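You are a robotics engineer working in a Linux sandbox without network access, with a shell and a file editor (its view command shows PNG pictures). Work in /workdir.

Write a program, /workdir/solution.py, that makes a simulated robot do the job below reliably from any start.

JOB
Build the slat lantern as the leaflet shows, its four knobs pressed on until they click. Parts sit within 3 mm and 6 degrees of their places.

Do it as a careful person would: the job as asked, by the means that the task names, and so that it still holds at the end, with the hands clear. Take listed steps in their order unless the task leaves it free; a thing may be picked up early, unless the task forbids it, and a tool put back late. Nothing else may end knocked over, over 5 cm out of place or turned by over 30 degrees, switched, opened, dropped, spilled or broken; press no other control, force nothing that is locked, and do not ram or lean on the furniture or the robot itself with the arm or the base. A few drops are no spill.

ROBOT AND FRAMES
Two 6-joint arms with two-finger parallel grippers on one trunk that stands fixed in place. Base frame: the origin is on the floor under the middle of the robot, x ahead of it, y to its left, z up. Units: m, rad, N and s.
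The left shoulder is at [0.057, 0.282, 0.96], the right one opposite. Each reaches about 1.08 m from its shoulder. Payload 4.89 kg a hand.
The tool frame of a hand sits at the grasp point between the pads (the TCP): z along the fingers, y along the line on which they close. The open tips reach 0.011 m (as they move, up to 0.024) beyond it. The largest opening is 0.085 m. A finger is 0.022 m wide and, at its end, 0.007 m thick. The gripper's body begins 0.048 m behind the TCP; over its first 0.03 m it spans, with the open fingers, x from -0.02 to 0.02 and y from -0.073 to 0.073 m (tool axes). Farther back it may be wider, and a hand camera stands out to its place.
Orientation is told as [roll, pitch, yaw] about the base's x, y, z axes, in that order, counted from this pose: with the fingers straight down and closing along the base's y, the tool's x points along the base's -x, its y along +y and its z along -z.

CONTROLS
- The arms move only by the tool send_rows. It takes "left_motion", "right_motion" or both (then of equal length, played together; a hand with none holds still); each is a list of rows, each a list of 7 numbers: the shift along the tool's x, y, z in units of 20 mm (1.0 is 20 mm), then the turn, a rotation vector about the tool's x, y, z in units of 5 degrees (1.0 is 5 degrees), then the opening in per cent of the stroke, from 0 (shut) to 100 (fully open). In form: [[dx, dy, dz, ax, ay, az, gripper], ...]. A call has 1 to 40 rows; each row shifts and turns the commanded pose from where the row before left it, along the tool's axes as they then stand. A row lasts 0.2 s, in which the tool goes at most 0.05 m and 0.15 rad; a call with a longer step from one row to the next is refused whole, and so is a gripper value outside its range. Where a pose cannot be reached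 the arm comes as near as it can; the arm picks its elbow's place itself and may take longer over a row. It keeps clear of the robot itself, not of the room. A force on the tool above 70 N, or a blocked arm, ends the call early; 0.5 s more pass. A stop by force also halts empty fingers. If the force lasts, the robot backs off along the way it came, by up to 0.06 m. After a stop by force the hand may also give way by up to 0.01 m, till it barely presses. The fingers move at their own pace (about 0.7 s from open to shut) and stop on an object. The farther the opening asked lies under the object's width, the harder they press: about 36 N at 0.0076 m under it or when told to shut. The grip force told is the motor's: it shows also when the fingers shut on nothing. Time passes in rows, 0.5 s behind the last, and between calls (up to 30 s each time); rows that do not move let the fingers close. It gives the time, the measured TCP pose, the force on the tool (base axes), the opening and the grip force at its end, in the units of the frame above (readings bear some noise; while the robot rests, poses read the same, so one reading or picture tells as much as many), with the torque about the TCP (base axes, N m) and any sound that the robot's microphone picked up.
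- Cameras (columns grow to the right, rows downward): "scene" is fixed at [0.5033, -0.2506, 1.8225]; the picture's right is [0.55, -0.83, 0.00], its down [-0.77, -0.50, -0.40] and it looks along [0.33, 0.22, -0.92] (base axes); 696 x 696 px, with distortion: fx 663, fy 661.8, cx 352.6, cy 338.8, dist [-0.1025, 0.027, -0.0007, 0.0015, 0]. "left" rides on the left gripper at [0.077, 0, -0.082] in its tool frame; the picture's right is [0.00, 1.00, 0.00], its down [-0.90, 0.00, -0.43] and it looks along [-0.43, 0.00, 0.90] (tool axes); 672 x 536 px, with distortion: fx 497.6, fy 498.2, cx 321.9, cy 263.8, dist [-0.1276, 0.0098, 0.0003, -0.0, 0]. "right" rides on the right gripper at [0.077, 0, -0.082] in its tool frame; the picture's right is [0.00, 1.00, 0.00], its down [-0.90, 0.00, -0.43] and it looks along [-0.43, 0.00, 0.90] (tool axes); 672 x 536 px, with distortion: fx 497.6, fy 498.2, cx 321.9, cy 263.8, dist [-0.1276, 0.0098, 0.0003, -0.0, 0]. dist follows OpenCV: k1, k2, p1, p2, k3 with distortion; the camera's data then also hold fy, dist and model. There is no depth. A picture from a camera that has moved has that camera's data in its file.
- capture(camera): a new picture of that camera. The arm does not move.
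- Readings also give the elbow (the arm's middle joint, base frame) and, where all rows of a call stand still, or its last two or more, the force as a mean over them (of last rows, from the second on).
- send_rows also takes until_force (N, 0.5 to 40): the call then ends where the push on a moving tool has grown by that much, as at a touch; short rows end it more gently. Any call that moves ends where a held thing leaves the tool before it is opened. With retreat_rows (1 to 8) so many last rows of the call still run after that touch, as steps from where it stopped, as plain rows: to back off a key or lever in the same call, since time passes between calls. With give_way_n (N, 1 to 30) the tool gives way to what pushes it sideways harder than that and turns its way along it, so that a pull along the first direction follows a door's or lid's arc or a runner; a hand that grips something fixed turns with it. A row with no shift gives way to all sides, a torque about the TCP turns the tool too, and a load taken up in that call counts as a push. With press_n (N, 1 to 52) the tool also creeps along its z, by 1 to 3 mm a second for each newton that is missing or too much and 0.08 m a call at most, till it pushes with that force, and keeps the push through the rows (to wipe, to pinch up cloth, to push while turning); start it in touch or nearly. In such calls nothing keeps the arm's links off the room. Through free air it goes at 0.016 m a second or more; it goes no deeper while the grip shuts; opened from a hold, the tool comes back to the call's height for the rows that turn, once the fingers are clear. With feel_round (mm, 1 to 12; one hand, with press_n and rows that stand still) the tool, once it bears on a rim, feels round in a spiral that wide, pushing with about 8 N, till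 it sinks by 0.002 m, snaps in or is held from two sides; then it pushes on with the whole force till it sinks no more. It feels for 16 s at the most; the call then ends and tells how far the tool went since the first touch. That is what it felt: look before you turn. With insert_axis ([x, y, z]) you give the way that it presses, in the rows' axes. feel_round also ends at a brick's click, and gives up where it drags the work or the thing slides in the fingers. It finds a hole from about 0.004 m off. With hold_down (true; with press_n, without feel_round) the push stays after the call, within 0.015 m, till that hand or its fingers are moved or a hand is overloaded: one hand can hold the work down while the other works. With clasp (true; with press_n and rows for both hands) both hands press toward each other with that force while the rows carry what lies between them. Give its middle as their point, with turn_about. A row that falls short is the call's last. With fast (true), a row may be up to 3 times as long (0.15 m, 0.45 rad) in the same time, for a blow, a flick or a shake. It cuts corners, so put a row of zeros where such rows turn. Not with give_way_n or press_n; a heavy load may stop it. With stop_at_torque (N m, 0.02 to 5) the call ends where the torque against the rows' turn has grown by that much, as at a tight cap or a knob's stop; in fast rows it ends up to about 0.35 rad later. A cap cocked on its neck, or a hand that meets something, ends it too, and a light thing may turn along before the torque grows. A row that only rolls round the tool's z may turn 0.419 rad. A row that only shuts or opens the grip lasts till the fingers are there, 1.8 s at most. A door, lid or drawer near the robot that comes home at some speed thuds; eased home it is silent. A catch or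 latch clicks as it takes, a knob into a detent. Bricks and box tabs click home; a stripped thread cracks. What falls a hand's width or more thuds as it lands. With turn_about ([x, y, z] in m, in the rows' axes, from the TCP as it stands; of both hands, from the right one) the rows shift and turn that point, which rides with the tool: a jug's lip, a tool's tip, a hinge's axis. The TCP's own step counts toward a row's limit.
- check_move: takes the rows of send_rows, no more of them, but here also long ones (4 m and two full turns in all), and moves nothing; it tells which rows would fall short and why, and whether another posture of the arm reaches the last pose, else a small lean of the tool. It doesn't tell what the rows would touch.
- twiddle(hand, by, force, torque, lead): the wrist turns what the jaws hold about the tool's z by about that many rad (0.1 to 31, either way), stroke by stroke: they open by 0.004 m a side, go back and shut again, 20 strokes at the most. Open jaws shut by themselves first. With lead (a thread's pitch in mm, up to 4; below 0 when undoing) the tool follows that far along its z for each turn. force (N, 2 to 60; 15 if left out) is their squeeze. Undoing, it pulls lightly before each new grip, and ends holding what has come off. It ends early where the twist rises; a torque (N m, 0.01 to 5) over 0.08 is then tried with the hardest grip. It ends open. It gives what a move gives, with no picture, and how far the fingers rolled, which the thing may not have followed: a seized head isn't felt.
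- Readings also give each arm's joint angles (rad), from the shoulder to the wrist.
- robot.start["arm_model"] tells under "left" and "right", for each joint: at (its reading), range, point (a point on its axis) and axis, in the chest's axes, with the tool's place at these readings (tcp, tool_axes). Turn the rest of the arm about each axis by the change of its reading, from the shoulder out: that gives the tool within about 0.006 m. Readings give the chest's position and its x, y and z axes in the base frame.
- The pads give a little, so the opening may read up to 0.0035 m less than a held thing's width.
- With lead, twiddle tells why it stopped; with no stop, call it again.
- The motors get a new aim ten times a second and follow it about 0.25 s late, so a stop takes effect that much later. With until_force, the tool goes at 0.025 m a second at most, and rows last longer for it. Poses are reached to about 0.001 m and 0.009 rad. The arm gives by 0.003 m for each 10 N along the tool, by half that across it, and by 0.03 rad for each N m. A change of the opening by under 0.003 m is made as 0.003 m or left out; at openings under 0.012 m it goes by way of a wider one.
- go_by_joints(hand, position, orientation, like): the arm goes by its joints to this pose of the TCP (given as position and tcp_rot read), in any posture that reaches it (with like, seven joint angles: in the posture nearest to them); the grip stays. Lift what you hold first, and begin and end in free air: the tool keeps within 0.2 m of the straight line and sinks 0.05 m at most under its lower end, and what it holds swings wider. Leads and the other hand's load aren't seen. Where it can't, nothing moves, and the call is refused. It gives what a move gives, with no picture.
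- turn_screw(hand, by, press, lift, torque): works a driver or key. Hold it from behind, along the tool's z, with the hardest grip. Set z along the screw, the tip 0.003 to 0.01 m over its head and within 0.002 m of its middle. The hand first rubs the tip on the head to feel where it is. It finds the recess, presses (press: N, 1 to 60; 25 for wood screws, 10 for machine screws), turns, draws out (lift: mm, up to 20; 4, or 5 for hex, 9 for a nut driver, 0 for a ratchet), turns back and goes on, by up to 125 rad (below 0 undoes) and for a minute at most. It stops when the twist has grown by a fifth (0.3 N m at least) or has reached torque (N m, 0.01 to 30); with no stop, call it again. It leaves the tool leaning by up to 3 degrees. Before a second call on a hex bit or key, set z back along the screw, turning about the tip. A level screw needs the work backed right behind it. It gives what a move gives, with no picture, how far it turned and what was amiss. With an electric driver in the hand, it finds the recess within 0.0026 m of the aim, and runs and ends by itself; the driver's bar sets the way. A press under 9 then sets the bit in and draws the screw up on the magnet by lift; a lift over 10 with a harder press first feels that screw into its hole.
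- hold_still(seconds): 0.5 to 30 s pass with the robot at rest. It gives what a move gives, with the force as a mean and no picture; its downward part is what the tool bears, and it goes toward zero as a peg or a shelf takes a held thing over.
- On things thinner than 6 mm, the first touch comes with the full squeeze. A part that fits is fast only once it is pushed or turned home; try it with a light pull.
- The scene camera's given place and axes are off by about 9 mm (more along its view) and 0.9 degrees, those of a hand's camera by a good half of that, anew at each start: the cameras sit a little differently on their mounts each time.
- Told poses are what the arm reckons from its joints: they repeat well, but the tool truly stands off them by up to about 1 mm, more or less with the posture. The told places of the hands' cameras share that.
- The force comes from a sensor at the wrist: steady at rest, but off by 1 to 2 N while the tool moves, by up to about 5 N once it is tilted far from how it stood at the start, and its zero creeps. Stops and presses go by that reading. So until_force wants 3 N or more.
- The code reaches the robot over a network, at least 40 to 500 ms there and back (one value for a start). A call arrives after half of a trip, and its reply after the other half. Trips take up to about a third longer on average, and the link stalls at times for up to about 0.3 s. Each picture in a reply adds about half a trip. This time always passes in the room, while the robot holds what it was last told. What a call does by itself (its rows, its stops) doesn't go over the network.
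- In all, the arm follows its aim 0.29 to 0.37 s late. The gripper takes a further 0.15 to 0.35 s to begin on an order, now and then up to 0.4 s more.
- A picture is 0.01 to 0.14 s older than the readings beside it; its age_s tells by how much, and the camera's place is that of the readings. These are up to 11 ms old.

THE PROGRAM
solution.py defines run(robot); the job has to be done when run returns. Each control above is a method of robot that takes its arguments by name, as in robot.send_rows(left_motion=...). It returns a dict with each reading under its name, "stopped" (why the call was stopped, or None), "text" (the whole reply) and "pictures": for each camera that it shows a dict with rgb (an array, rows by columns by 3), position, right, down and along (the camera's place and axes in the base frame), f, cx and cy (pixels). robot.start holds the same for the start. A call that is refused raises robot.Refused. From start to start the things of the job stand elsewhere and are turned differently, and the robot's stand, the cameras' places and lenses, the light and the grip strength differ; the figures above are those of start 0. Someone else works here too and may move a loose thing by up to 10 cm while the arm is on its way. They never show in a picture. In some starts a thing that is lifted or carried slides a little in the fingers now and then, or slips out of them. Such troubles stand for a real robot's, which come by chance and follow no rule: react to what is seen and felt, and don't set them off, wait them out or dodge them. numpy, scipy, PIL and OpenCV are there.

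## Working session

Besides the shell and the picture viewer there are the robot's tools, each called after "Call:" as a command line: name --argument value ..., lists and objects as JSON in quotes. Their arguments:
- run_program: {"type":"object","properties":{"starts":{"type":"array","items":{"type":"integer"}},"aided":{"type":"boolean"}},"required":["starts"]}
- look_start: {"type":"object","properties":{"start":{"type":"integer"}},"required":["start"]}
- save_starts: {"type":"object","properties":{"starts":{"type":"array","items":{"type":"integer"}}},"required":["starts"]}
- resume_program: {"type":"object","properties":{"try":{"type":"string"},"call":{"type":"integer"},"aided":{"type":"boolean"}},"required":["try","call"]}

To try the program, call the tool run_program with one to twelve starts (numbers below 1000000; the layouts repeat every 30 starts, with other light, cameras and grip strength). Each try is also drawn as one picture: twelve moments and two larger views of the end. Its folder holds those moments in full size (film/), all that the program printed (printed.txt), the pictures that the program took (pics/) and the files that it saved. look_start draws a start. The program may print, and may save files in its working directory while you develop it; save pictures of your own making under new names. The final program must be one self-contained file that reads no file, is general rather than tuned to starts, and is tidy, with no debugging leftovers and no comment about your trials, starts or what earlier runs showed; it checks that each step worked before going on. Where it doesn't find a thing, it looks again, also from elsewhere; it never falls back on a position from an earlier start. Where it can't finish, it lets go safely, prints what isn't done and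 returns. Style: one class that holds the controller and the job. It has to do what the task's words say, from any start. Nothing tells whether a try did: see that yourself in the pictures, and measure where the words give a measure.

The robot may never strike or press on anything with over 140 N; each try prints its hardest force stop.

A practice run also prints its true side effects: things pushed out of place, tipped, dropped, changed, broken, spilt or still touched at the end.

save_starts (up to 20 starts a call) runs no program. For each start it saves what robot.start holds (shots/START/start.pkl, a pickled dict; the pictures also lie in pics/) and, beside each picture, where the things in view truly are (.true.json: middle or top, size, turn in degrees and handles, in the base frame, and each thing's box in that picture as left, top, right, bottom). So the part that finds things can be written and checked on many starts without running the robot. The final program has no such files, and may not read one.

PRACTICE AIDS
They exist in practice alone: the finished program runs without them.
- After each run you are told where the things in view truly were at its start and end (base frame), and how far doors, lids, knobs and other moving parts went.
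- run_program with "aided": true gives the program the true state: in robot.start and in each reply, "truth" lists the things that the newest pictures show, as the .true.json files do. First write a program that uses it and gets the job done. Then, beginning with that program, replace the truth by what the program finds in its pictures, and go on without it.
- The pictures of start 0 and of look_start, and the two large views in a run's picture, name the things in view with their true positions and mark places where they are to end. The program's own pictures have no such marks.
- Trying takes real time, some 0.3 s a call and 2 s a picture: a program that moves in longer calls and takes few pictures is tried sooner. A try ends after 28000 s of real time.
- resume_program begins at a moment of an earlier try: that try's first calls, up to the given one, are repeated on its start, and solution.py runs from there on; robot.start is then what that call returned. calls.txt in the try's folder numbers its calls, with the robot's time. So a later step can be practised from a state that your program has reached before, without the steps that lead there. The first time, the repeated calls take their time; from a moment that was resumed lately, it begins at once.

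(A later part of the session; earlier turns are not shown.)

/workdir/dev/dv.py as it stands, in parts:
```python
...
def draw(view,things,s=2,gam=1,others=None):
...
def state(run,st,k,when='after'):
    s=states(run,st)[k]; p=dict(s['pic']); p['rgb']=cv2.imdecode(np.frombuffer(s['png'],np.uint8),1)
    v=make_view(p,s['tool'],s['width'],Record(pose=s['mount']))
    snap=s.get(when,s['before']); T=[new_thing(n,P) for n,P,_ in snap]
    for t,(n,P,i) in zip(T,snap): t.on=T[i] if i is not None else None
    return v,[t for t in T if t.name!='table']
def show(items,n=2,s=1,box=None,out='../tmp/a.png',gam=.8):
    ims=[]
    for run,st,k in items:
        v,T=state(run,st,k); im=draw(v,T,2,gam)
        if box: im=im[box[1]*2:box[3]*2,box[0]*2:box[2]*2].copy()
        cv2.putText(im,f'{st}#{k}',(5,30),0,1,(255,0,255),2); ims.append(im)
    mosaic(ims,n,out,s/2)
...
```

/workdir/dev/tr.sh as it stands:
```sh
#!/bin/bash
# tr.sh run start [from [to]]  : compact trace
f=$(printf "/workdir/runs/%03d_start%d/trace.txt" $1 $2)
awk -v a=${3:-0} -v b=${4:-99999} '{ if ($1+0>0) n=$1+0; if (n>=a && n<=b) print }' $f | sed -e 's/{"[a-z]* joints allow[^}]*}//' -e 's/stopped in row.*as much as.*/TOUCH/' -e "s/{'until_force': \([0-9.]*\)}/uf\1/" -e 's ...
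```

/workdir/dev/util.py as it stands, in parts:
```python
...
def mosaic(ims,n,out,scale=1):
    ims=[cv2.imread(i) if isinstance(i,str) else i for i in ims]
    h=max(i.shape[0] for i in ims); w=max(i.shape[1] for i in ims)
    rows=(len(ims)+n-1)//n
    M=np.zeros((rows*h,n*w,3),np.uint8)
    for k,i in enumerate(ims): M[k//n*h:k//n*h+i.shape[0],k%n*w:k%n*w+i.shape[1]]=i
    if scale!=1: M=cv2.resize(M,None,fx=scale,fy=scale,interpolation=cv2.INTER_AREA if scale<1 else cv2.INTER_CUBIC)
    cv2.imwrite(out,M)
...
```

Call:
run_program --starts '[84,86,88,89,90,91,93,95]'

```text
start 84: the program ran to its end; ended at 280 s after 156 calls; force stops 0; side effects: none; picture: runs/019_start84/film.png
truly, at the start (base frame, m): lantern base middle [0.768, -0.028, 0.754], turned 5.0 degrees; candle dish middle [0.967, -0.263, 0.75], turned 70.0 degrees; pillar candle middle [0.811, -0.369, 0.775], turned 79.0 degrees; corner post middle [0.898, -0.182, 0.83], turned -91.0 degrees; corner post middle [0.774, -0.179, 0.83], turned -1.0 degrees; door post middle [0.96, -0.183, 0.83], turned -91.0 degrees; door post middle [0.836, -0.18, 0.83], turned 89.0 degrees; red slat middle [0.875, 0.148, 0.765], turned -94.0 degrees; red slat middle [0.752, 0.156, 0.765], turned -94.0 degrees; red slat middle [0.968, 0.142, 0.765], turned -94.0 degrees; yellow slat middle [0.814, 0.152, 0.765], turned -94.0 degrees; yellow slat middle [0.999, 0.14, 0.765], turned -94.0 degrees; yellow slat middle [0.906, 0.146, 0.765], turned -94.0 degrees; teal slat middle [0.783, 0.154, 0.765], turned -94.0 degrees; teal slat middle [0.937, 0.144, 0.765], turned -94.0 degrees; teal slat middle [0.844, 0.15, 0.765], turned -94.0 degrees
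truly, at the end (base frame, m): lantern base middle [0.729, -0.02, 0.754], turned 6.0 degrees; candle dish middle [0.973, -0.265, 0.766], turned 77.0 degrees; pillar candle middle [0.811, -0.369, 0.775], turned 79.0 degrees; corner post middle [0.898, -0.182, 0.83], turned -91.0 degrees; corner post middle [0.774, -0.179, 0.83], turned -1.0 degrees; door post middle [0.96, -0.183, 0.83], turned -91.0 degrees; door post middle [0.836, -0.18, 0.83], turned 89.0 degrees; red slat middle [0.875, 0.148, 0.765], turned -94.0 degrees; red slat middle [0.752, 0.156, 0.765], turned -94.0 degrees; red slat middle [0.968, 0.142, 0.765], turned -94.0 degrees; yellow slat middle [0.814, 0.152, 0.765], turned -94.0 degrees; yellow slat middle [0.999, 0.14, 0.765], turned -94.0 degrees; yellow slat middle [0.906, 0.146, 0.765], turned -94.0 degrees; teal slat middle [0.783, 0.154, 0.765], turned -94.0 degrees; teal slat middle [0.937, 0.144, 0.765], turned -94.0 degrees; teal slat middle [0.844, 0.15, 0.765], turned -94.0 degrees
t71 DROP dish row 5/25 [964.0, -266.0, 966.0]
t81 the dish has slipped out of the fingers
t81 looking for the dish
t133 the dish is not to be found
t133 the dish can't be taken up
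t155 looking for the dish
t184 the dish is not to be found
t201 looking for the dish
t230 the dish is not to be found
t247 looking for the dish
t276 CRASH ['install', 'bring', 'persist', 'review', 'seek', 'locate']
t276 Stopped: the dish is not to be found
t280 Not done: dish, candle, corner post, door post, corner post, door post, red slat, yellow slat, teal slat, red slat, yellow slat, teal slat, red slat, yellow slat, teal slat, frame, knob, knob's click, knob, knob's click, knob, knob's click, knob, knob's click
end t280 calls 156 pics 62 cpu 29

start 86: the program ran to its end; ended at 1145 s after 731 calls; force stops 0; side effects: none; picture: runs/019_start86/film.png
truly, at the start (base frame, m): lantern base middle [0.842, 0.1, 0.754], turned 178.0 degrees; candle dish middle [0.694, 0.137, 0.75], turned 66.0 degrees; pillar candle middle [0.78, -0.036, 0.775], turned 13.0 degrees; corner post middle [0.834, -0.122, 0.83], turned -79.0 degrees; corner post middle [0.712, -0.147, 0.83], turned 11.0 degrees; door post middle [0.895, -0.11, 0.83], turned -79.0 degrees; door post middle [0.773, -0.135, 0.83], turned 101.0 degrees; red slat middle [0.825, 0.255, 0.765], turned -90.0 degrees; red slat middle [0.701, 0.255, 0.765], turned -90.0 degrees; red slat middle [0.918, 0.255, 0.765], turned -90.0 degrees; yellow slat middle [0.763, 0.255, 0.765], turned -90.0 degrees; yellow slat middle [0.949, 0.255, 0.765], turned -90.0 degrees; yellow slat middle [0.856, 0.255, 0.765], turned -90.0 degrees; teal slat middle [0.732, 0.255, 0.765], turned -90.0 degrees; teal slat middle [0.887, 0.255, 0.765], turned -90.0 degrees; teal slat middle [0.794, 0.255, 0.765], turned -90.0 degrees
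truly, at the end (base frame, m): lantern base middle [0.71, 0.011, 0.754], turned 178.0 degrees; candle dish middle [0.711, 0.011, 0.773], turned 58.0 degrees; pillar candle middle [0.711, 0.011, 0.803], turned 26.0 degrees; corner post middle [0.654, -0.042, 0.832], turned -2.0 degrees; corner post middle [0.764, -0.045, 0.832], turned 88.0 degrees; door post middle [0.767, 0.065, 0.832], turned -92.0 degrees; door post middle [0.657, 0.068, 0.832], turned -92.0 degrees; red slat middle [0.709, -0.044, 0.787], turned -1.0 degrees; red slat middle [0.655, 0.013, 0.787], turned -91.0 degrees; red slat middle [0.765, 0.01, 0.787], turned -92.0 degrees; yellow slat middle [0.655, 0.013, 0.826], turned -92.0 degrees; yellow slat middle [0.765, 0.01, 0.826], turned -91.0 degrees; yellow slat middle [0.709, -0.044, 0.826], turned -2.0 degrees; teal slat middle [0.709, -0.044, 0.865], turned -1.0 degrees; lantern top middle [0.71, 0.012, 0.917], turned -1.0 degrees; post knob middle [0.764, -0.045, 0.912], turned 20.0 degrees
t116 looking for the base
t170 DROP dish row 22/24 [710.0, 11.0, 808.0]
t183 the dish has slipped out of the fingers
t183 looking for the dish
t519 DROP yellow slat row 7/20 [901.0, 253.0, 992.0]
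t528 the yellow slat has slipped out of the fingers
t528 looking for the yellow slat
t545 looking for the yellow slat
t776 DROP teal slat row 14/18 [655.0, 22.0, 980.0]
t787 the teal slat has slipped out of the fingers
t787 looking for the teal slat
t892 DROP frame row 18/24 [715.0, 25.0, 1011.0]
t903 the frame has slipped out of the fingers
t903 looking for the frame
t1036 DROP knob row 14/22 [765.0, 21.0, 1007.0]
t1046 the knob has slipped out of the fingers
t1046 looking for the knob
t1093 the knob can't be taken up
t1093 the knob can't be taken up
t1120 the knob can't be taken up
t1139 CRASH ['install', 'bring', 'persist', '<lambda>', 'put_right', 'nudge']
t1139 Stopped: the knob can't be taken up
t1144 Not done: knob, knob's click, knob, knob's click
end t1144 calls 731 pics 206 cpu 85

start 88: the program ran to its end; ended at 1932 s after 1009 calls; force stops 0; side effects: none; picture: runs/019_start88/film.png
truly, at the start (base frame, m): lantern base middle [0.779, -0.132, 0.754], turned 18.0 degrees; candle dish middle [0.883, -0.538, 0.75], turned -29.0 degrees; pillar candle middle [0.978, -0.074, 0.775], turned 145.0 degrees; corner post middle [0.866, -0.311, 0.83], turned -98.0 degrees; corner post middle [0.743, -0.294, 0.83], turned -8.0 degrees; door post middle [0.928, -0.319, 0.83], turned -98.0 degrees; door post middle [0.805, -0.303, 0.83], turned 82.0 degrees; red slat middle [0.854, 0.07, 0.765], turned -94.0 degrees; red slat middle [0.731, 0.079, 0.765], turned -94.0 degrees; red slat middle [0.947, 0.064, 0.765], turned -94.0 degrees; yellow slat middle [0.792, 0.075, 0.765], turned -94.0 degrees; yellow slat middle [0.978, 0.061, 0.765], turned -94.0 degrees; yellow slat middle [0.885, 0.068, 0.765], turned -94.0 degrees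; teal slat middle [0.761, 0.077, 0.765], turned -94.0 degrees; teal slat middle [0.916, 0.066, 0.765], turned -94.0 degrees; teal slat middle [0.823, 0.073, 0.765], turned -94.0 degrees
truly, at the end (base frame, m): lantern base middle [0.709, -0.082, 0.754], turned 17.0 degrees; candle dish middle [0.709, -0.082, 0.773], turned 3.0 degrees; pillar candle middle [0.708, -0.082, 0.803], turned 162.0 degrees; corner post middle [0.745, -0.013, 0.832], turned -163.0 degrees; corner post middle [0.778, -0.119, 0.832], turned 107.0 degrees; door post middle [0.64, -0.046, 0.832], turned 17.0 degrees; door post middle [0.673, -0.151, 0.832], turned 17.0 degrees; red slat middle [0.761, -0.066, 0.787], turned 107.0 degrees; red slat middle [0.725, -0.136, 0.787], turned -163.0 degrees; red slat middle [0.693, -0.03, 0.787], turned 17.0 degrees; yellow slat middle [0.725, -0.135, 0.826], turned -163.0 degrees; yellow slat middle [0.692, -0.03, 0.826], turned 17.0 degrees; yellow slat middle [0.761, -0.067, 0.826], turned -73.0 degrees; teal slat middle [0.725, -0.135, 0.865], turned 17.0 degrees; teal slat middle [0.692, -0.03, 0.865], turned 17.0 degrees; teal slat middle [0.762, -0.066, 0.865], turned 107.0 degrees
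t229 DROP corner post row 12/25 [785.0, -113.0, 1076.0]
t241 the corner post has slipped out of the fingers
t241 looking for the corner post
t684 DROP yellow slat row 1/26 [882.0, 115.0, 859.0]
t693 the yellow slat has slipped out of the fingers
t693 looking for the yellow slat
t740 looking for the yellow slat
t827 looking for the slat rack
t845 looking for the slat rack
t862 looking for the slat rack
t879 looking for the slat rack
t897 looking for the slat rack
t914 looking for the slat rack
t932 looking for the slat rack
t949 looking for the slat rack
t966 looking for the slat rack
t984 looking for the slat rack
t997 DROP yellow slat row 8/11 [864.0, 108.0, 866.0]
t1009 the yellow slat has slipped out of the fingers
t1009 looking for the yellow slat
t1558 looking for the knob
t1734 DROP knob row 3/20 [713.0, -391.0, 901.0]
t1744 the knob has slipped out of the fingers
t1744 looking for the knob
t1932 The lantern is built.
end t1932 calls 1009 pics 278 cpu 110

start 89: the program ran to its end; ended at 1713 s after 873 calls; force stops 0; side effects: none; picture: runs/019_start89/film.png
truly, at the start (base frame, m): lantern base middle [0.827, -0.035, 0.754], turned 35.0 degrees; candle dish middle [0.945, -0.36, 0.75], turned 67.0 degrees; pillar candle middle [0.669, -0.282, 0.775], turned 100.0 degrees; corner post middle [0.899, -0.214, 0.83], turned -93.0 degrees; corner post middle [0.775, -0.206, 0.83], turned -3.0 degrees; door post middle [0.961, -0.217, 0.83], turned -93.0 degrees; door post middle [0.837, -0.21, 0.83], turned 87.0 degrees; red slat middle [0.802, 0.183, 0.765], turned -81.0 degrees; red slat middle [0.68, 0.163, 0.765], turned -81.0 degrees; red slat middle [0.894, 0.198, 0.765], turned -81.0 degrees; yellow slat middle [0.741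, 0.173, 0.765], turned -81.0 degrees; yellow slat middle [0.924, 0.203, 0.765], turned -81.0 degrees; yellow slat middle [0.833, 0.188, 0.765], turned -81.0 degrees; teal slat middle [0.71, 0.168, 0.765], turned -81.0 degrees; teal slat middle [0.863, 0.193, 0.765], turned -81.0 degrees; teal slat middle [0.771, 0.178, 0.765], turned -81.0 degrees
truly, at the end (base frame, m): lantern base middle [0.725, -0.014, 0.754], turned 36.0 degrees; candle dish middle [0.725, -0.015, 0.773], turned 88.0 degrees; pillar candle middle [0.725, -0.014, 0.803], turned 124.0 degrees; corner post middle [0.737, 0.063, 0.832], turned -147.0 degrees; corner post middle [0.802, -0.026, 0.832], turned 126.0 degrees; door post middle [0.648, -0.002, 0.832], turned 36.0 degrees; door post middle [0.713, -0.091, 0.832], turned 36.0 degrees; red slat middle [0.77, 0.018, 0.787], turned -54.0 degrees; red slat middle [0.758, -0.058, 0.787], turned -144.0 degrees; red slat middle [0.692, 0.031, 0.787], turned 36.0 degrees; yellow slat middle [0.743, 0.175, 0.765], turned -81.0 degrees; yellow slat middle [0.692, 0.03, 0.826], turned 36.0 degrees; yellow slat middle [0.773, 0.091, 0.76], turned 155.0 degrees; teal slat middle [0.707, 0.168, 0.765], turned -81.0 degrees; teal slat middle [0.863, 0.193, 0.765], turned -81.0 degrees; teal slat middle [0.771, 0.178, 0.765], turned -81.0 degrees
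t114 DROP dish row 1/27 [943.0, -360.0, 820.0]
t122 the dish has slipped out of the fingers
t122 looking for the dish
t184 DROP candle row 15/17 [725.0, -14.0, 860.0]
t195 the candle has slipped out of the fingers
t195 looking for the candle
t376 DROP red slat row 13/27 [797.0, 123.0, 991.0]
t386 the red slat has slipped out of the fingers
t386 looking for the red slat
t427 looking for the red slat
t476 looking for the red slat
t525 looking for the red slat
t573 looking for the red slat
t623 looking for the red slat
t837 DROP red slat row 2/17 [801.0, 191.0, 903.0]
t845 the red slat has slipped out of the fingers
t845 looking for the red slat
t1012 DROP yellow slat row 9/17 [791.0, 93.0, 992.0]
t1020 the yellow slat has slipped out of the fingers
t1020 looking for the yellow slat
t1068 looking for the yellow slat
t1122 looking for the yellow slat
t1174 looking for the yellow slat
t1226 looking for the yellow slat
t1278 looking for the yellow slat
t1331 looking for the yellow slat
t1383 looking for the yellow slat
t1434 looking for the yellow slat
t1485 looking for the yellow slat
t1536 looking for the yellow slat
t1587 looking for the yellow slat
t1638 looking for the yellow slat
t1690 looking for the yellow slat
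t1704 CRASH ['build', 'build', 'install', 'bring', 'persist']
t1704 Stopped: the yellow slat could not be placed
t1713 Not done: teal slat, yellow slat, teal slat, yellow slat, teal slat, frame, knob, knob's click, knob, knob's click, knob, knob's click, knob, knob's click
end t1713 calls 873 pics 271 cpu 190

start 90: the program ran to its end; ended at 1151 s after 651 calls; force stops 0; side effects: none; picture: runs/019_start90/film.png
truly, at the start (base frame, m): lantern base middle [0.777, -0.062, 0.754], turned -17.0 degrees; candle dish middle [0.785, -0.349, 0.75], turned 149.0 degrees; pillar candle middle [0.839, -0.425, 0.775], turned -113.0 degrees; corner post middle [0.844, -0.206, 0.83], turned -88.0 degrees; corner post middle [0.72, -0.21, 0.83], turned 2.0 degrees; door post middle [0.906, -0.205, 0.83], turned -88.0 degrees; door post middle [0.782, -0.208, 0.83], turned 92.0 degrees; red slat middle [0.798, 0.115, 0.765], turned -87.0 degrees; red slat middle [0.675, 0.108, 0.765], turned -87.0 degrees; red slat middle [0.891, 0.12, 0.765], turned -87.0 degrees; yellow slat middle [0.737, 0.111, 0.765], turned -87.0 degrees; yellow slat middle [0.922, 0.122, 0.765], turned -87.0 degrees; yellow slat middle [0.829, 0.116, 0.765], turned -87.0 degrees; teal slat middle [0.706, 0.11, 0.765], turned -87.0 degrees; teal slat middle [0.86, 0.118, 0.765], turned -87.0 degrees; teal slat middle [0.768, 0.113, 0.765], turned -87.0 degrees
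truly, at the end (base frame, m): lantern base middle [0.707, -0.049, 0.754], turned -17.0 degrees; candle dish middle [0.706, -0.049, 0.773], turned -69.0 degrees; pillar candle middle [0.706, -0.048, 0.803], turned -86.0 degrees; corner post middle [0.776, -0.012, 0.832], turned 163.0 degrees; corner post middle [0.744, -0.118, 0.832], turned 73.0 degrees; door post middle [0.671, 0.02, 0.832], turned -17.0 degrees; door post middle [0.639, -0.085, 0.832], turned -18.0 degrees; red slat middle [0.76, -0.065, 0.787], turned -107.0 degrees; red slat middle [0.691, -0.102, 0.787], turned -17.0 degrees; red slat middle [0.723, 0.004, 0.787], turned -17.0 degrees; yellow slat middle [0.691, -0.102, 0.826], turned -17.0 degrees; yellow slat middle [0.723, 0.004, 0.826], turned -17.0 degrees; yellow slat middle [0.759, -0.064, 0.826], turned -107.0 degrees; teal slat middle [0.691, -0.102, 0.865], turned -17.0 degrees; teal slat middle [0.723, 0.004, 0.865], turned -17.0 degrees; teal slat middle [0.759, -0.065, 0.865], turned -107.0 degrees
t82 DROP dish row 11/24 [741.0, -178.0, 979.0]
t94 the dish has slipped out of the fingers
t94 looking for the dish
t678 DROP teal slat row 5/21 [860.0, 127.0, 992.0]
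t687 the teal slat has slipped out of the fingers
t687 looking for the teal slat
t1151 The lantern is built.
end t1151 calls 651 pics 168 cpu 51

start 91: the program ran to its end; ended at 475 s after 216 calls; force stops 0; side effects: lantern candle on the floor; picture: runs/019_start91/film.png
truly, at the start (base frame, m): lantern base middle [0.755, 0.034, 0.754], turned -106.0 degrees; candle dish middle [0.694, -0.392, 0.75], turned 61.0 degrees; pillar candle middle [0.827, -0.218, 0.775], turned -71.0 degrees; corner post middle [0.856, -0.105, 0.83], turned -90.0 degrees; corner post middle [0.732, -0.105, 0.83], turned 0.0 degrees; door post middle [0.918, -0.105, 0.83], turned -90.0 degrees; door post middle [0.794, -0.105, 0.83], turned 90.0 degrees; red slat middle [0.86, 0.232, 0.765], turned -87.0 degrees; red slat middle [0.736, 0.227, 0.765], turned -87.0 degrees; red slat middle [0.952, 0.236, 0.765], turned -87.0 degrees; yellow slat middle [0.798, 0.229, 0.765], turned -87.0 degrees; yellow slat middle [0.983, 0.238, 0.765], turned -87.0 degrees; yellow slat middle [0.891, 0.234, 0.765], turned -87.0 degrees; teal slat middle [0.767, 0.228, 0.765], turned -87.0 degrees; teal slat middle [0.922, 0.235, 0.765], turned -87.0 degrees; teal slat middle [0.829, 0.231, 0.765], turned -87.0 degrees
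truly, at the end (base frame, m): lantern base middle [0.715, 0.021, 0.754], turned -106.0 degrees; candle dish middle [0.715, 0.021, 0.773], turned 104.0 degrees; pillar candle middle [0.447, -0.154, 0.019], turned -61.0 degrees; corner post middle [0.856, -0.105, 0.83], turned -90.0 degrees; corner post middle [0.732, -0.105, 0.83], turned 0.0 degrees; door post middle [0.918, -0.105, 0.83], turned -90.0 degrees; door post middle [0.794, -0.105, 0.83], turned 90.0 degrees; red slat middle [0.86, 0.232, 0.765], turned -87.0 degrees; red slat middle [0.736, 0.227, 0.765], turned -87.0 degrees; red slat middle [0.952, 0.236, 0.765], turned -87.0 degrees; yellow slat middle [0.798, 0.229, 0.765], turned -87.0 degrees; yellow slat middle [0.983, 0.238, 0.765], turned -87.0 degrees; yellow slat middle [0.891, 0.234, 0.765], turned -87.0 degrees; teal slat middle [0.767, 0.228, 0.765], turned -87.0 degrees; teal slat middle [0.922, 0.235, 0.765], turned -87.0 degrees; teal slat middle [0.829, 0.231, 0.765], turned -87.0 degrees
t104 the dish has slipped out of the fingers
t104 looking for the dish
t133 DROP dish row 6/27 [695.0, -397.0, 978.0]
t145 the dish has slipped out of the fingers
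t145 looking for the dish
t227 DROP candle row 15/24 [715.0, 21.0, 1032.0]
t240 the candle has slipped out of the fingers
t240 looking for the candle
t290 the candle is not to be found
t302 looking for the candle
t337 the candle is not to be found
t362 looking for the candle
t400 the candle is not to be found
t426 looking for the candle
t463 CRASH ['install', 'bring', 'persist', 'review', 'seek', 'locate']
t463 Stopped: the candle is not to be found
t474 Not done: candle, corner post, door post, corner post, door post, red slat, yellow slat, teal slat, red slat, yellow slat, teal slat, red slat, yellow slat, teal slat, frame, knob, knob's click, knob, knob's click, knob, knob's click, knob, knob's click
end t474 calls 216 pics 77 cpu 51

start 93: the program ran to its end; ended at 1736 s after 955 calls; force stops 0; side effects: none; picture: runs/019_start93/film.png
truly, at the start (base frame, m): lantern base middle [0.928, 0.008, 0.754], turned 93.0 degrees; candle dish middle [0.995, -0.339, 0.75], turned -23.0 degrees; pillar candle middle [0.777, -0.399, 0.775], turned 38.0 degrees; corner post middle [0.85, -0.157, 0.83], turned -84.0 degrees; corner post middle [0.727, -0.17, 0.83], turned 6.0 degrees; door post middle [0.911, -0.15, 0.83], turned -84.0 degrees; door post middle [0.788, -0.163, 0.83], turned 96.0 degrees; red slat middle [0.808, 0.188, 0.765], turned -86.0 degrees; red slat middle [0.684, 0.178, 0.765], turned -86.0 degrees; red slat middle [0.9, 0.195, 0.765], turned -86.0 degrees; yellow slat middle [0.746, 0.183, 0.765], turned -86.0 degrees; yellow slat middle [0.931, 0.197, 0.765], turned -86.0 degrees; yellow slat middle [0.839, 0.19, 0.765], turned -86.0 degrees; teal slat middle [0.715, 0.18, 0.765], turned -86.0 degrees; teal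 slat middle [0.869, 0.192, 0.765], turned -86.0 degrees; teal slat middle [0.777, 0.185, 0.765], turned -86.0 degrees
truly, at the end (base frame, m): lantern base middle [0.727, -0.009, 0.754], turned 89.0 degrees; candle dish middle [0.727, -0.009, 0.773], turned 3.0 degrees; pillar candle middle [0.726, -0.009, 0.803], turned 68.0 degrees; corner post middle [0.671, -0.063, 0.832], turned -1.0 degrees; corner post middle [0.782, -0.065, 0.832], turned 89.0 degrees; door post middle [0.783, 0.045, 0.832], turned -89.0 degrees; door post middle [0.673, 0.047, 0.832], turned -90.0 degrees; red slat middle [0.726, -0.064, 0.787], turned -1.0 degrees; red slat middle [0.672, -0.009, 0.787], turned -91.0 degrees; red slat middle [0.782, -0.01, 0.787], turned -91.0 degrees; yellow slat middle [0.672, -0.009, 0.826], turned -91.0 degrees; yellow slat middle [0.783, -0.01, 0.826], turned -90.0 degrees; yellow slat middle [0.726, -0.064, 0.826], turned -1.0 degrees; teal slat middle [0.716, 0.18, 0.765], turned -86.0 degrees; teal slat middle [0.934, 0.028, 0.743], turned 166.0 degrees; teal slat middle [0.778, 0.185, 0.765], turned -86.0 degrees
t123 DROP dish row 3/27 [991.0, -341.0, 901.0]
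t132 the dish has slipped out of the fingers
t132 looking for the dish
t236 DROP corner post row 10/18 [767.0, -90.0, 931.0]
t246 the corner post has slipped out of the fingers
t246 looking for the corner post
t299 looking for the corner post
t888 DROP teal slat row 8/17 [833.0, 120.0, 992.0]
t897 the teal slat has slipped out of the fingers
t897 looking for the teal slat
t1150 DROP teal slat row 19/27 [834.0, 136.0, 856.0]
t1160 the teal slat has slipped out of the fingers
t1164 looking for the teal slat
t1214 looking for the teal slat
t1264 looking for the teal slat
t1312 looking for the teal slat
t1361 looking for the teal slat
t1411 looking for the teal slat
t1461 looking for the teal slat
t1510 looking for the teal slat
t1560 looking for the teal slat
t1612 looking for the teal slat
t1662 looking for the teal slat
t1712 looking for the teal slat
t1726 CRASH ['build', 'build', 'install', 'bring', 'persist']
t1726 Stopped: the teal slat could not be placed
t1736 Not done: teal slat, teal slat, teal slat, frame, knob, knob's click, knob, knob's click, knob, knob's click, knob, knob's click
end t1736 calls 955 pics 261 cpu 175

start 95: the program ran to its end; ended at 1393 s after 827 calls; force stops 0; side effects: none; picture: runs/019_start95/film.png
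truly, at the start (base frame, m): lantern base middle [0.863, -0.064, 0.754], turned 17.0 degrees; candle dish middle [0.794, -0.37, 0.75], turned -4.0 degrees; pillar candle middle [0.66, -0.479, 0.775], turned -86.0 degrees; corner post middle [0.846, -0.276, 0.83], turned -101.0 degrees; corner post middle [0.725, -0.252, 0.83], turned -11.0 degrees; door post middle [0.907, -0.287, 0.83], turned -101.0 degrees; door post middle [0.785, -0.264, 0.83], turned 79.0 degrees; red slat middle [0.823, 0.143, 0.765], turned -86.0 degrees; red slat middle [0.699, 0.133, 0.765], turned -86.0 degrees; red slat middle [0.916, 0.15, 0.765], turned -86.0 degrees; yellow slat middle [0.761, 0.138, 0.765], turned -86.0 degrees; yellow slat middle [0.947, 0.152, 0.765], turned -86.0 degrees; yellow slat middle [0.854, 0.145, 0.765], turned -86.0 degrees; teal slat middle [0.73, 0.135, 0.765], turned -86.0 degrees; teal slat middle [0.885, 0.147, 0.765], turned -86.0 degrees; teal slat middle [0.792, 0.14, 0.765], turned -86.0 degrees
truly, at the end (base frame, m): lantern base middle [0.713, -0.042, 0.754], turned 17.0 degrees; candle dish middle [0.714, -0.042, 0.773], turned 12.0 degrees; pillar candle middle [0.714, -0.042, 0.803], turned -57.0 degrees; corner post middle [0.75, 0.027, 0.832], turned -163.0 degrees; corner post middle [0.782, -0.079, 0.832], turned 107.0 degrees; door post middle [0.645, -0.005, 0.832], turned 17.0 degrees; door post middle [0.676, -0.11, 0.832], turned 17.0 degrees; red slat middle [0.766, -0.026, 0.787], turned -73.0 degrees; red slat middle [0.728, -0.094, 0.787], turned -163.0 degrees; red slat middle [0.697, 0.011, 0.787], turned 17.0 degrees; yellow slat middle [0.729, -0.095, 0.826], turned -163.0 degrees; yellow slat middle [0.697,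 0.011, 0.826], turned 17.0 degrees; yellow slat middle [0.765, -0.026, 0.826], turned -73.0 degrees; teal slat middle [0.729, -0.095, 0.865], turned 17.0 degrees; teal slat middle [0.698, 0.012, 0.865], turned 17.0 degrees; teal slat middle [0.766, -0.026, 0.865], turned 107.0 degrees
t168 DROP candle row 23/26 [714.0, -42.0, 861.0]
t181 the candle has slipped out of the fingers
t181 looking for the candle
t330 DROP door post row 23/27 [645.0, -5.0, 920.0]
t340   still held
t432 DROP red slat row 8/17 [800.0, 85.0, 990.0]
t441 the red slat has slipped out of the fingers
t441 looking for the red slat
t769 DROP teal slat row 7/17 [755.0, 124.0, 991.0]
t778 the teal slat has slipped out of the fingers
t778 looking for the teal slat
t1173 DROP knob row 7/20 [722.0, -181.0, 980.0]
t1182 the knob has slipped out of the fingers
t1182 looking for the knob
t1225 the knob is not to be found
t1236 looking for the knob
t1269 the knob is not to be found
t1290 looking for the knob
t1328 the knob is not to be found
t1348 looking for the knob
t1385 CRASH ['install', 'bring', 'persist', 'review', 'seek', 'locate']
t1385 Stopped: the knob is not to be found
t1393 Not done: knob, knob's click, knob, knob's click
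end t1393 calls 827 pics 228 cpu 111
```

```bash
cd /workdir/dev; cat > t51.py <<'E'
from dv import *
# full pictures: t51.py run st:k ...
run=int(sys.argv[1]); ims=[]
for a in sys.argv[2:]:
    st,k=map(int,a.split(':')); v,T=state(run,st,k); im=draw(v,T,1,.85); cv2.putText(im,f'{st}#{k}',(5,25),0,.8,(255,0,255),2); ims.append(im)
mosaic(ims,3,'../tmp/a.png',.75)
E
for a in "84 45 75" "86 690 731" "95 740 775"; do W=120 ./tr.sh 19 $a | grep "LOOK\|FOUND\|PRINT\|TAKE" | sed 's/install\/bring\///' | cut -c1-100 | head -14; echo; done
```

```text
PRINT the dish has slipped out of the fingers
PRINT looking for the dish
48 LOOK#14 right locate/glances/peer
50 LOOK#15 right locate/glances/peer
52 LOOK#16 right locate/glances/peer
 FOUND dish None 0.88/43
54 LOOK#17 right locate/glances/peer
56 LOOK#18 right locate/glances/peer
58 LOOK#19 right locate/glances/peer
 FOUND dish None 0.88/43
60 LOOK#20 right locate/glances/peer
62 LOOK#21 right locate/glances/peer
64 LOOK#22 right locate/glances/peer
 FOUND dish None 0.88/43

691 LOOK#188 right locate/glances/peer
 FOUND knob None 0.96/37
693 LOOK#189 right locate/glances/peer
695 LOOK#190 right locate/glances/peer
697 LOOK#191 right locate/glances/peer
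 FOUND knob None 0.96/37
700 LOOK#192 left locate/glances/overview
702 LOOK#193 left locate/glances/overview
705 LOOK#194 right locate/glances/overview
707 LOOK#195 right locate/glances/overview
 FOUND knob ([1007.9,6.1,750.3],'z',[-0.98,-0.2,0.0],'x',[-0.0,-0.0,-1.0]) 0.89/247
PRINT the knob can't be taken up
PRINT the knob can't be taken up
710 LOOK#196 left review/overview

740 LOOK#190 right locate/glances/peer
742 LOOK#191 right locate/glances/peer
 FOUND knob None 0.88/24
745 LOOK#192 left locate/glances/overview
747 LOOK#193 left locate/glances/overview
750 LOOK#194 right locate/glances/overview
752 LOOK#195 right locate/glances/overview
 FOUND knob None 0.88/24
PRINT the knob is not to be found
 TAKE knob right w22 tilt 0->0 its place on a pin cost 2.1
754 LOOK#196 right take/take/reach_for
PRINT looking for the knob
757 LOOK#197 right take/take/reach_for/seek/locate/glances/peer
759 LOOK#198 right take/take/reach_for/seek/locate/glances/peer
```

```bash
cd /workdir/dev; python t51.py 19 84:14 84:15 86:194 95:190 95:194 95:195; cp ../tmp/a.png ../tmp/b.png
```

```text
(no output)
```

View /workdir/tmp/b.png

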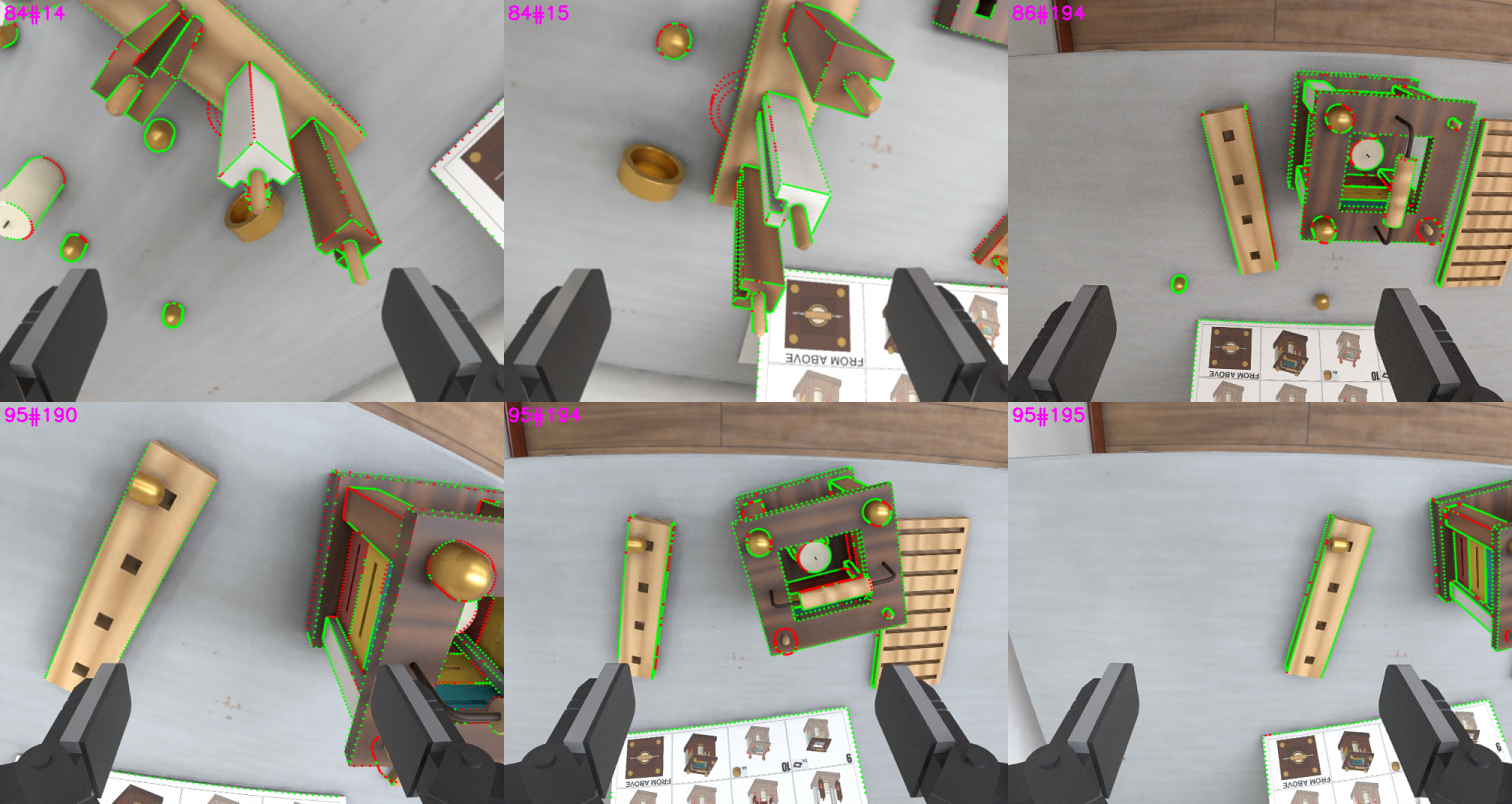

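```bash
cd /workdir/dev; f(){ W=150 ./tr.sh 19 $1 $2 $3 | grep "FOUND\|PRINT\|TAKE\|nudge r\|LOOK.*locate" | sed 's/install\/bring\///; s/put_right\///' | grep -v "looking for the .* slat$" | awk '/LOOK/{l=$2;next}{print l,$0}' | cut -c1-125; }; echo 89 red; f 89 220 360 | head -32; echo 89 yellow; f 89 530 680 | head -22; echo 93; f 93 470 760 | head -40
```

```text
89 red
 PRINT door post: in the front left socket
  TAKE red slat left w6 tilt 0->0 the left grooves cost 0.9
 PRINT DROP red slat row 13/27 [797.0,123.0,991.0]
 PRINT the red slat has slipped out of the fingers
LOOK#72  FOUND red slat ([960.6,39.0,742.6],'z',[-0.48,-0.88,0.0],'x',[0.88,-0.48,0.0]) 0.96/461
LOOK#72 260 t407 L nudge r13 uf4.0 p [962.9,54.2,768.0] F [-1.2,-0.3,0.7] w 0.0 
LOOK#72 261 t409 L nudge r7 uf8.0 p [952.4,34.7,768.2] F [-1.1,0.2,0.2] w 0.0 
LOOK#72 262 t411 L nudge r7 p [952.5,34.8,837.9] F [-0.7,-0.2,-0.5] w 0.0 
LOOK#79  FOUND red slat ([953.5,26.9,742.7],'z',[-0.43,-0.9,0.01],'x',[0.9,-0.43,0.0]) 0.92/134
LOOK#79 280 t453 L nudge r16 uf4.0 p [940.8,13.4,772.2] F [-0.8,-0.1,0.9] w 0.0 TOUCH {'TOUCH
LOOK#79 281 t458 L nudge r20 {'press_n': 6.0} p [940.1,25.7,772.0] F [-0.6,-3.4,7.1] w 0.0 
LOOK#79 282 t460 L nudge r7 p [940.6,26.7,837.1] F [-0.8,0.1,-0.7] w 0.0 
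LOOK#86  FOUND red slat ([952.8,38.8,742.9],'z',[-0.43,-0.9,0.0],'x',[-0.9,0.43,-0.0]) 0.94/466
LOOK#86 300 t502 L nudge r16 uf4.0 p [940.2,24.4,772.0] F [-0.9,0.0,0.4] w 0.0 TOUCH {'TOUCH
LOOK#86 301 t507 L nudge r20 {'press_n': 6.0} p [929.2,29.0,772.2] F [3.5,-1.8,8.9] w 0.0 
LOOK#86 302 t509 L nudge r7 p [928.0,29.5,836.4] F [-0.6,0.0,-1.0] w 0.0 
LOOK#93  FOUND red slat ([941.0,43.7,742.9],'z',[-0.43,-0.9,-0.0],'x',[0.9,-0.43,0.0]) 0.97/134
LOOK#93 320 t551 L nudge r16 uf4.0 p [928.6,29.5,772.2] F [-1.4,-0.2,1.0] w 0.0 TOUCH {'TOUCH
LOOK#93 321 t555 L nudge r20 {'press_n': 6.0} p [941.4,35.5,772.0] F [-2.8,-2.2,5.4] w 0.0 
LOOK#93 322 t557 L nudge r7 p [941.9,37.6,838.8] F [-1.0,0.1,-0.6] w 0.0 
LOOK#100  FOUND red slat ([937.3,14.6,742.8],'z',[0.43,0.9,0.0],'x',[-0.9,0.43,-0.0]) 0.97/487
LOOK#100 340 t600 L nudge r16 uf4.0 p [940.7,34.4,772.0] F [-0.7,0.0,0.5] w 0.0 TOUCH {'TOUCH
LOOK#100 341 t605 L nudge r20 {'press_n': 6.0} p [931.3,38.6,772.2] F [2.6,-2.3,7.3] w 0.0 
LOOK#100 342 t607 L nudge r7 p [929.9,39.4,836.1] F [-0.7,0.0,-0.8] w 0.0 
LOOK#107  FOUND red slat ([943.9,54.0,742.8],'z',[-0.43,-0.9,0.0],'x',[0.9,-0.43,0.0]) 0.96/523
LOOK#107  TAKE red slat left w39 tilt 15->15 a spare place cost 0.5
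89 yellow
 PRINT red slat: in the right grooves
  TAKE yellow slat left w6 tilt 10->10 the left grooves cost 0.7
 PRINT yellow slat: in the left grooves
  TAKE yellow slat left w6 tilt 0->0 the back grooves cost 0.8
 PRINT DROP yellow slat row 9/17 [791.0,93.0,992.0]
 PRINT the yellow slat has slipped out of the fingers
LOOK#177  FOUND yellow slat ([745.6,125.5,762.4],'z',[-0.32,-0.8,0.5],'x',[-0.71,0.55,0.43]) 0.94/41
LOOK#177 611 t1046 L nudge r16 uf4.0 p [739.5,112.2,804.5] F [0.6,-0.1,0.6] w 0.0 TOUCH {'TOUCH
LOOK#177 612 t1050 L nudge r20 {'press_n': 6.0} p [775.2,102.4,779.9] F [-1.2,-0.2,0.2] w 0.0 
LOOK#177 613 t1052 L nudge r7 p [775.1,102.4,850.1] F [-0.7,-0.2,-0.5] w 0.0 
LOOK#184  FOUND yellow slat ([748.9,124.2,761.9],'z',[-0.35,-0.81,0.46],'x',[0.71,-0.55,-0.43]) 0.90/134
LOOK#184 631 t1099 L nudge r16 uf4.0 p [743.5,110.9,802.5] F [-0.3,-0.5,0.7] w 0.0 TOUCH {'TOUCH
LOOK#184 632 t1104 L nudge r20 {'press_n': 6.0} p [777.7,103.2,795.3] F [-0.8,0.1,0.0] w 0.0 
LOOK#184 633 t1106 L nudge r7 p [777.2,103.5,865.8] F [-0.6,-0.2,-0.2] w 0.0 
LOOK#191  FOUND yellow slat ([751.5,124.5,763.8],'z',[-0.28,-0.92,0.27],'x',[0.8,-0.38,-0.46]) 0.93/134
LOOK#191 651 t1151 L nudge r16 uf4.0 p [744.8,108.8,802.6] F [-0.8,-0.2,1.5] w 0.0 TOUCH {'TOUCH
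LOOK#191 652 t1156 L nudge r20 {'press_n': 6.0} p [782.2,107.5,781.8] F [-1.7,-0.3,0.6] w 0.0 
LOOK#191 653 t1158 L nudge r7 p [782.2,107.5,851.9] F [-0.8,-0.2,-0.1] w 0.0 
LOOK#198  FOUND yellow slat ([753.8,123.4,762.8],'z',[-0.3,-0.92,0.24],'x',[0.81,-0.38,-0.45]) 0.99/134
LOOK#198 671 t1203 L nudge r16 uf4.0 p [745.4,110.0,801.9] F [-1.4,-0.1,0.8] w 0.0 TOUCH {'TOUCH
LOOK#198 672 t1208 L nudge r20 {'press_n': 6.0} p [784.1,106.4,781.3] F [-1.9,-0.1,0.5] w 0.0 
LOOK#198 673 t1210 L nudge r7 p [784.8,106.3,851.8] F [-1.2,-0.3,-0.2] w 0.0 
93
 PRINT yellow slat: in the back grooves
  TAKE yellow slat left w6 tilt 0->0 the right grooves cost 0.9
 PRINT yellow slat: in the right grooves
  TAKE teal slat left w6 tilt 0->0 the left grooves cost 0.4
 PRINT DROP teal slat row 8/17 [833.0,120.0,992.0]
 PRINT the teal slat has slipped out of the fingers
LOOK#144  FOUND teal slat ([820.1,68.2,787.3],'z',[-0.23,0.97,-0.0],'x',[-0.02,-0.0,-1.0]) 0.88/232
LOOK#144  TAKE teal slat left w6 tilt 60->30 its rack cost 1.1
LOOK#144 PRINT DROP teal slat row 19/27 [834.0,136.0,856.0]
LOOK#144 PRINT the teal slat has slipped out of the fingers
LOOK#144  TAKE teal slat left w6 tilt 60->30 its rack cost 1.1
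LOOK#181  FOUND teal slat ([827.0,102.8,741.8],'z',[-0.25,-0.97,-0.0],'x',[0.97,-0.25,-0.0]) 0.92/370
LOOK#181 733 t1191 L nudge r16 uf4.0 p [821.9,86.7,771.3] F [0.1,0.3,1.3] w 0.0 TOUCH {'TOUCH
LOOK#181 734 t1196 L nudge r20 {'press_n': 6.0} p [856.2,78.0,771.3] F [-3.1,0.1,6.5] w 0.0 
LOOK#181 735 t1198 L nudge r7 p [856.7,77.3,839.1] F [0.1,-0.6,-0.2] w 0.0 
LOOK#188  FOUND teal slat ([861.4,94.3,741.8],'z',[-0.25,-0.97,-0.0],'x',[0.97,-0.25,0.0]) 0.88/493
LOOK#188 753 t1243 L nudge r13 uf4.0 p [791.3,95.3,766.6] F [-0.2,0.0,0.7] w 0.0 
LOOK#188 754 t1245 L nudge r7 uf8.0 p [811.6,89.3,767.5] F [-0.5,0.3,0.8] w 0.0 
LOOK#188 755 t1247 L nudge r7 p [810.8,89.5,837.9] F [0.3,-0.5,0.0] w 0.0 
```

```bash
cd /workdir/dev; python t51.py 19 89:71 89:176 89:183 93:143 93:180 93:187; cp ../tmp/a.png ../tmp/b.png; W=150 ./tr.sh 19 93 760 900 | grep "FOUND\|nudge r.*\(press\|uf8\)" | sed 's/install\/bring\///; s/put_right\///' | cut -c1-100 | head -16; echo; W=150 ./tr.sh 19 93 600 720 | grep -v "LOOK\|peer/travel" | sed 's/install\/bring\///; s/put_right\///' | cut -c1-110 | head -24
```

```text
 FOUND teal slat ([872.4,91.1,742.2],'z',[-0.25,-0.97,-0.0],'x',[0.97,-0.25,0.0]) 0.93/522
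774 t1294 L nudge r12 uf8.0 p [843.3,83.5,767.9] F [-1.1,0.6,3.0] w 0.0 
 FOUND teal slat ([903.1,84.0,743.0],'z',[-0.25,-0.97,0.01],'x',[-0.97,0.25,-0.0]) 0.97/523
794 t1343 L nudge r20 {'press_n': 6.0} p [883.0,69.1,770.9] F [3.0,-1.1,5.6] w 0.0 
 FOUND teal slat ([881.2,50.2,743.2],'z',[0.25,0.97,0.01],'x',[-0.97,0.25,0.0]) 0.88/522
814 t1393 L nudge r20 {'press_n': 6.0} p [889.5,55.0,771.4] F [-0.7,3.0,5.8] w 0.0 
 FOUND teal slat ([886.8,35.1,742.8],'z',[0.24,0.97,-0.0],'x',[-0.97,0.24,-0.0]) 0.98/524
834 t1443 L nudge r20 {'press_n': 6.0} p [886.6,41.1,771.1] F [1.1,3.0,6.3] w 0.0 
 FOUND teal slat ([893.7,58.7,742.8],'z',[-0.25,-0.97,0.0],'x',[0.97,-0.25,0.0]) 0.99/523
854 t1492 L nudge r20 {'press_n': 6.0} p [899.9,37.7,771.3] F [-2.2,0.1,5.2] w 0.0 
 FOUND teal slat ([897.4,17.5,742.7],'z',[0.24,0.97,-0.0],'x',[-0.97,0.24,-0.0]) 0.95/522
874 t1542 L nudge r20 {'press_n': 6.0} p [885.4,43.0,771.9] F [4.3,0.0,8.1] w 0.0 
 FOUND teal slat ([894.5,57.6,742.8],'z',[-0.25,-0.97,0.0],'x',[0.97,-0.25,-0.0]) 0.90/390
894 t1594 L nudge r20 {'press_n': 6.0} p [901.1,36.8,771.2] F [-1.6,0.3,3.4] w 0.0 

600 t985 L carry/put/steer r2 p [926.6,233.8,839.8] F [-0.3,0.0,0.7] w 6.0 
601 t988 L carry/put r9 uf4.0 p [927.5,234.1,810.4] F [-0.4,0.0,1.5] w 6.0 
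 refit slat rack d [0.06,0.11,0.03] [0.0,0.0,0.02] sup 0.89/35
603 t989 L carry/put/lower/meets r5 uf4.0 p [927.3,235.2,805.3] F [-0.6,-0.3,2.6] w 6.0 TOUCH {'TOUCH
604 t992 L carry/put r10 p [927.5,235.2,839.1] F [-0.1,-0.4,0.9] w 6.0 
 fit_load teal slat d [-0.0,0.0,0.0] [0.0,0.0,0.0] sup 0.49/36 0.69/36 0.75/36
606 t995 L carry/put/check_load r6 p [927.5,235.5,889.1] F [-1.2,-0.3,0.3] w 6.0 
 fit_load teal slat d [-0.3,0.73,2.52] [-1.69,-0.02,-0.29] sup 0.52/74 0.68/75 0.78/77 0.70/79 0.27/73 0.77/74
 refit slat rack d [0.09,0.09,0.09] [0.01,-0.0,0.01] sup 0.97/38
608 t1003 L carry/put/steer r12 p [928.5,232.7,838.6] F [-0.4,-0.3,1.1] w 6.0 
609 t1004 L carry/put/steer r2 p [928.6,232.6,838.7] F [-0.5,-0.6,1.3] w 6.0 
610 t1005 L carry/put/steer r2 p [929.4,232.9,838.5] F [-0.8,-0.5,1.2] w 6.0 
611 t1006 L carry/put/steer r2 p [929.4,232.9,838.6] F [-1.0,-0.2,0.9] w 6.0 
612 t1009 L carry/put r9 uf4.0 p [928.4,233.2,808.9] F [-0.4,0.2,1.2] w 6.0 
 refit slat rack d [0.75,-0.85,0.0] [-0.0,0.0,0.33] sup 0.95/35
614 t1010 L carry/put/steer r2 p [928.6,232.7,808.7] F [-0.4,-0.1,0.9] w 6.0 
615 t1012 L carry/put/steer r2 p [929.0,232.5,809.6] F [-1.1,-0.3,1.1] w 6.0 
616 t1013 L carry/put/steer r2 p [929.0,232.5,809.6] F [-0.9,-0.4,1.0] w 6.0 
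617 t1014 L carry/put/steer r2 p [929.7,232.8,809.6] F [-1.1,-0.4,0.9] w 6.0 
618 t1016 L carry/put/lower/meets r6 uf4.0 p [929.9,233.3,805.4] F [-0.5,-0.3,1.9] w 6.0 TOUCH {'TOUCH
619 t1018 L carry/put r10 p [929.8,233.0,838.2] F [-0.6,-0.5,0.5] w 6.0 
 fit_load teal slat d [0.21,0.11,2.0] [-1.63,-0.24,0.31] sup 0.57/36 0.65/36 0.79/36
 refit slat rack d [0.11,0.84,-0.03] [-0.0,0.0,-0.22] sup 0.97/37
621 t1020 L carry/put/steer r2 p [928.8,230.6,837.9] F [-0.1,-0.3,0.8] w 6.0 
```

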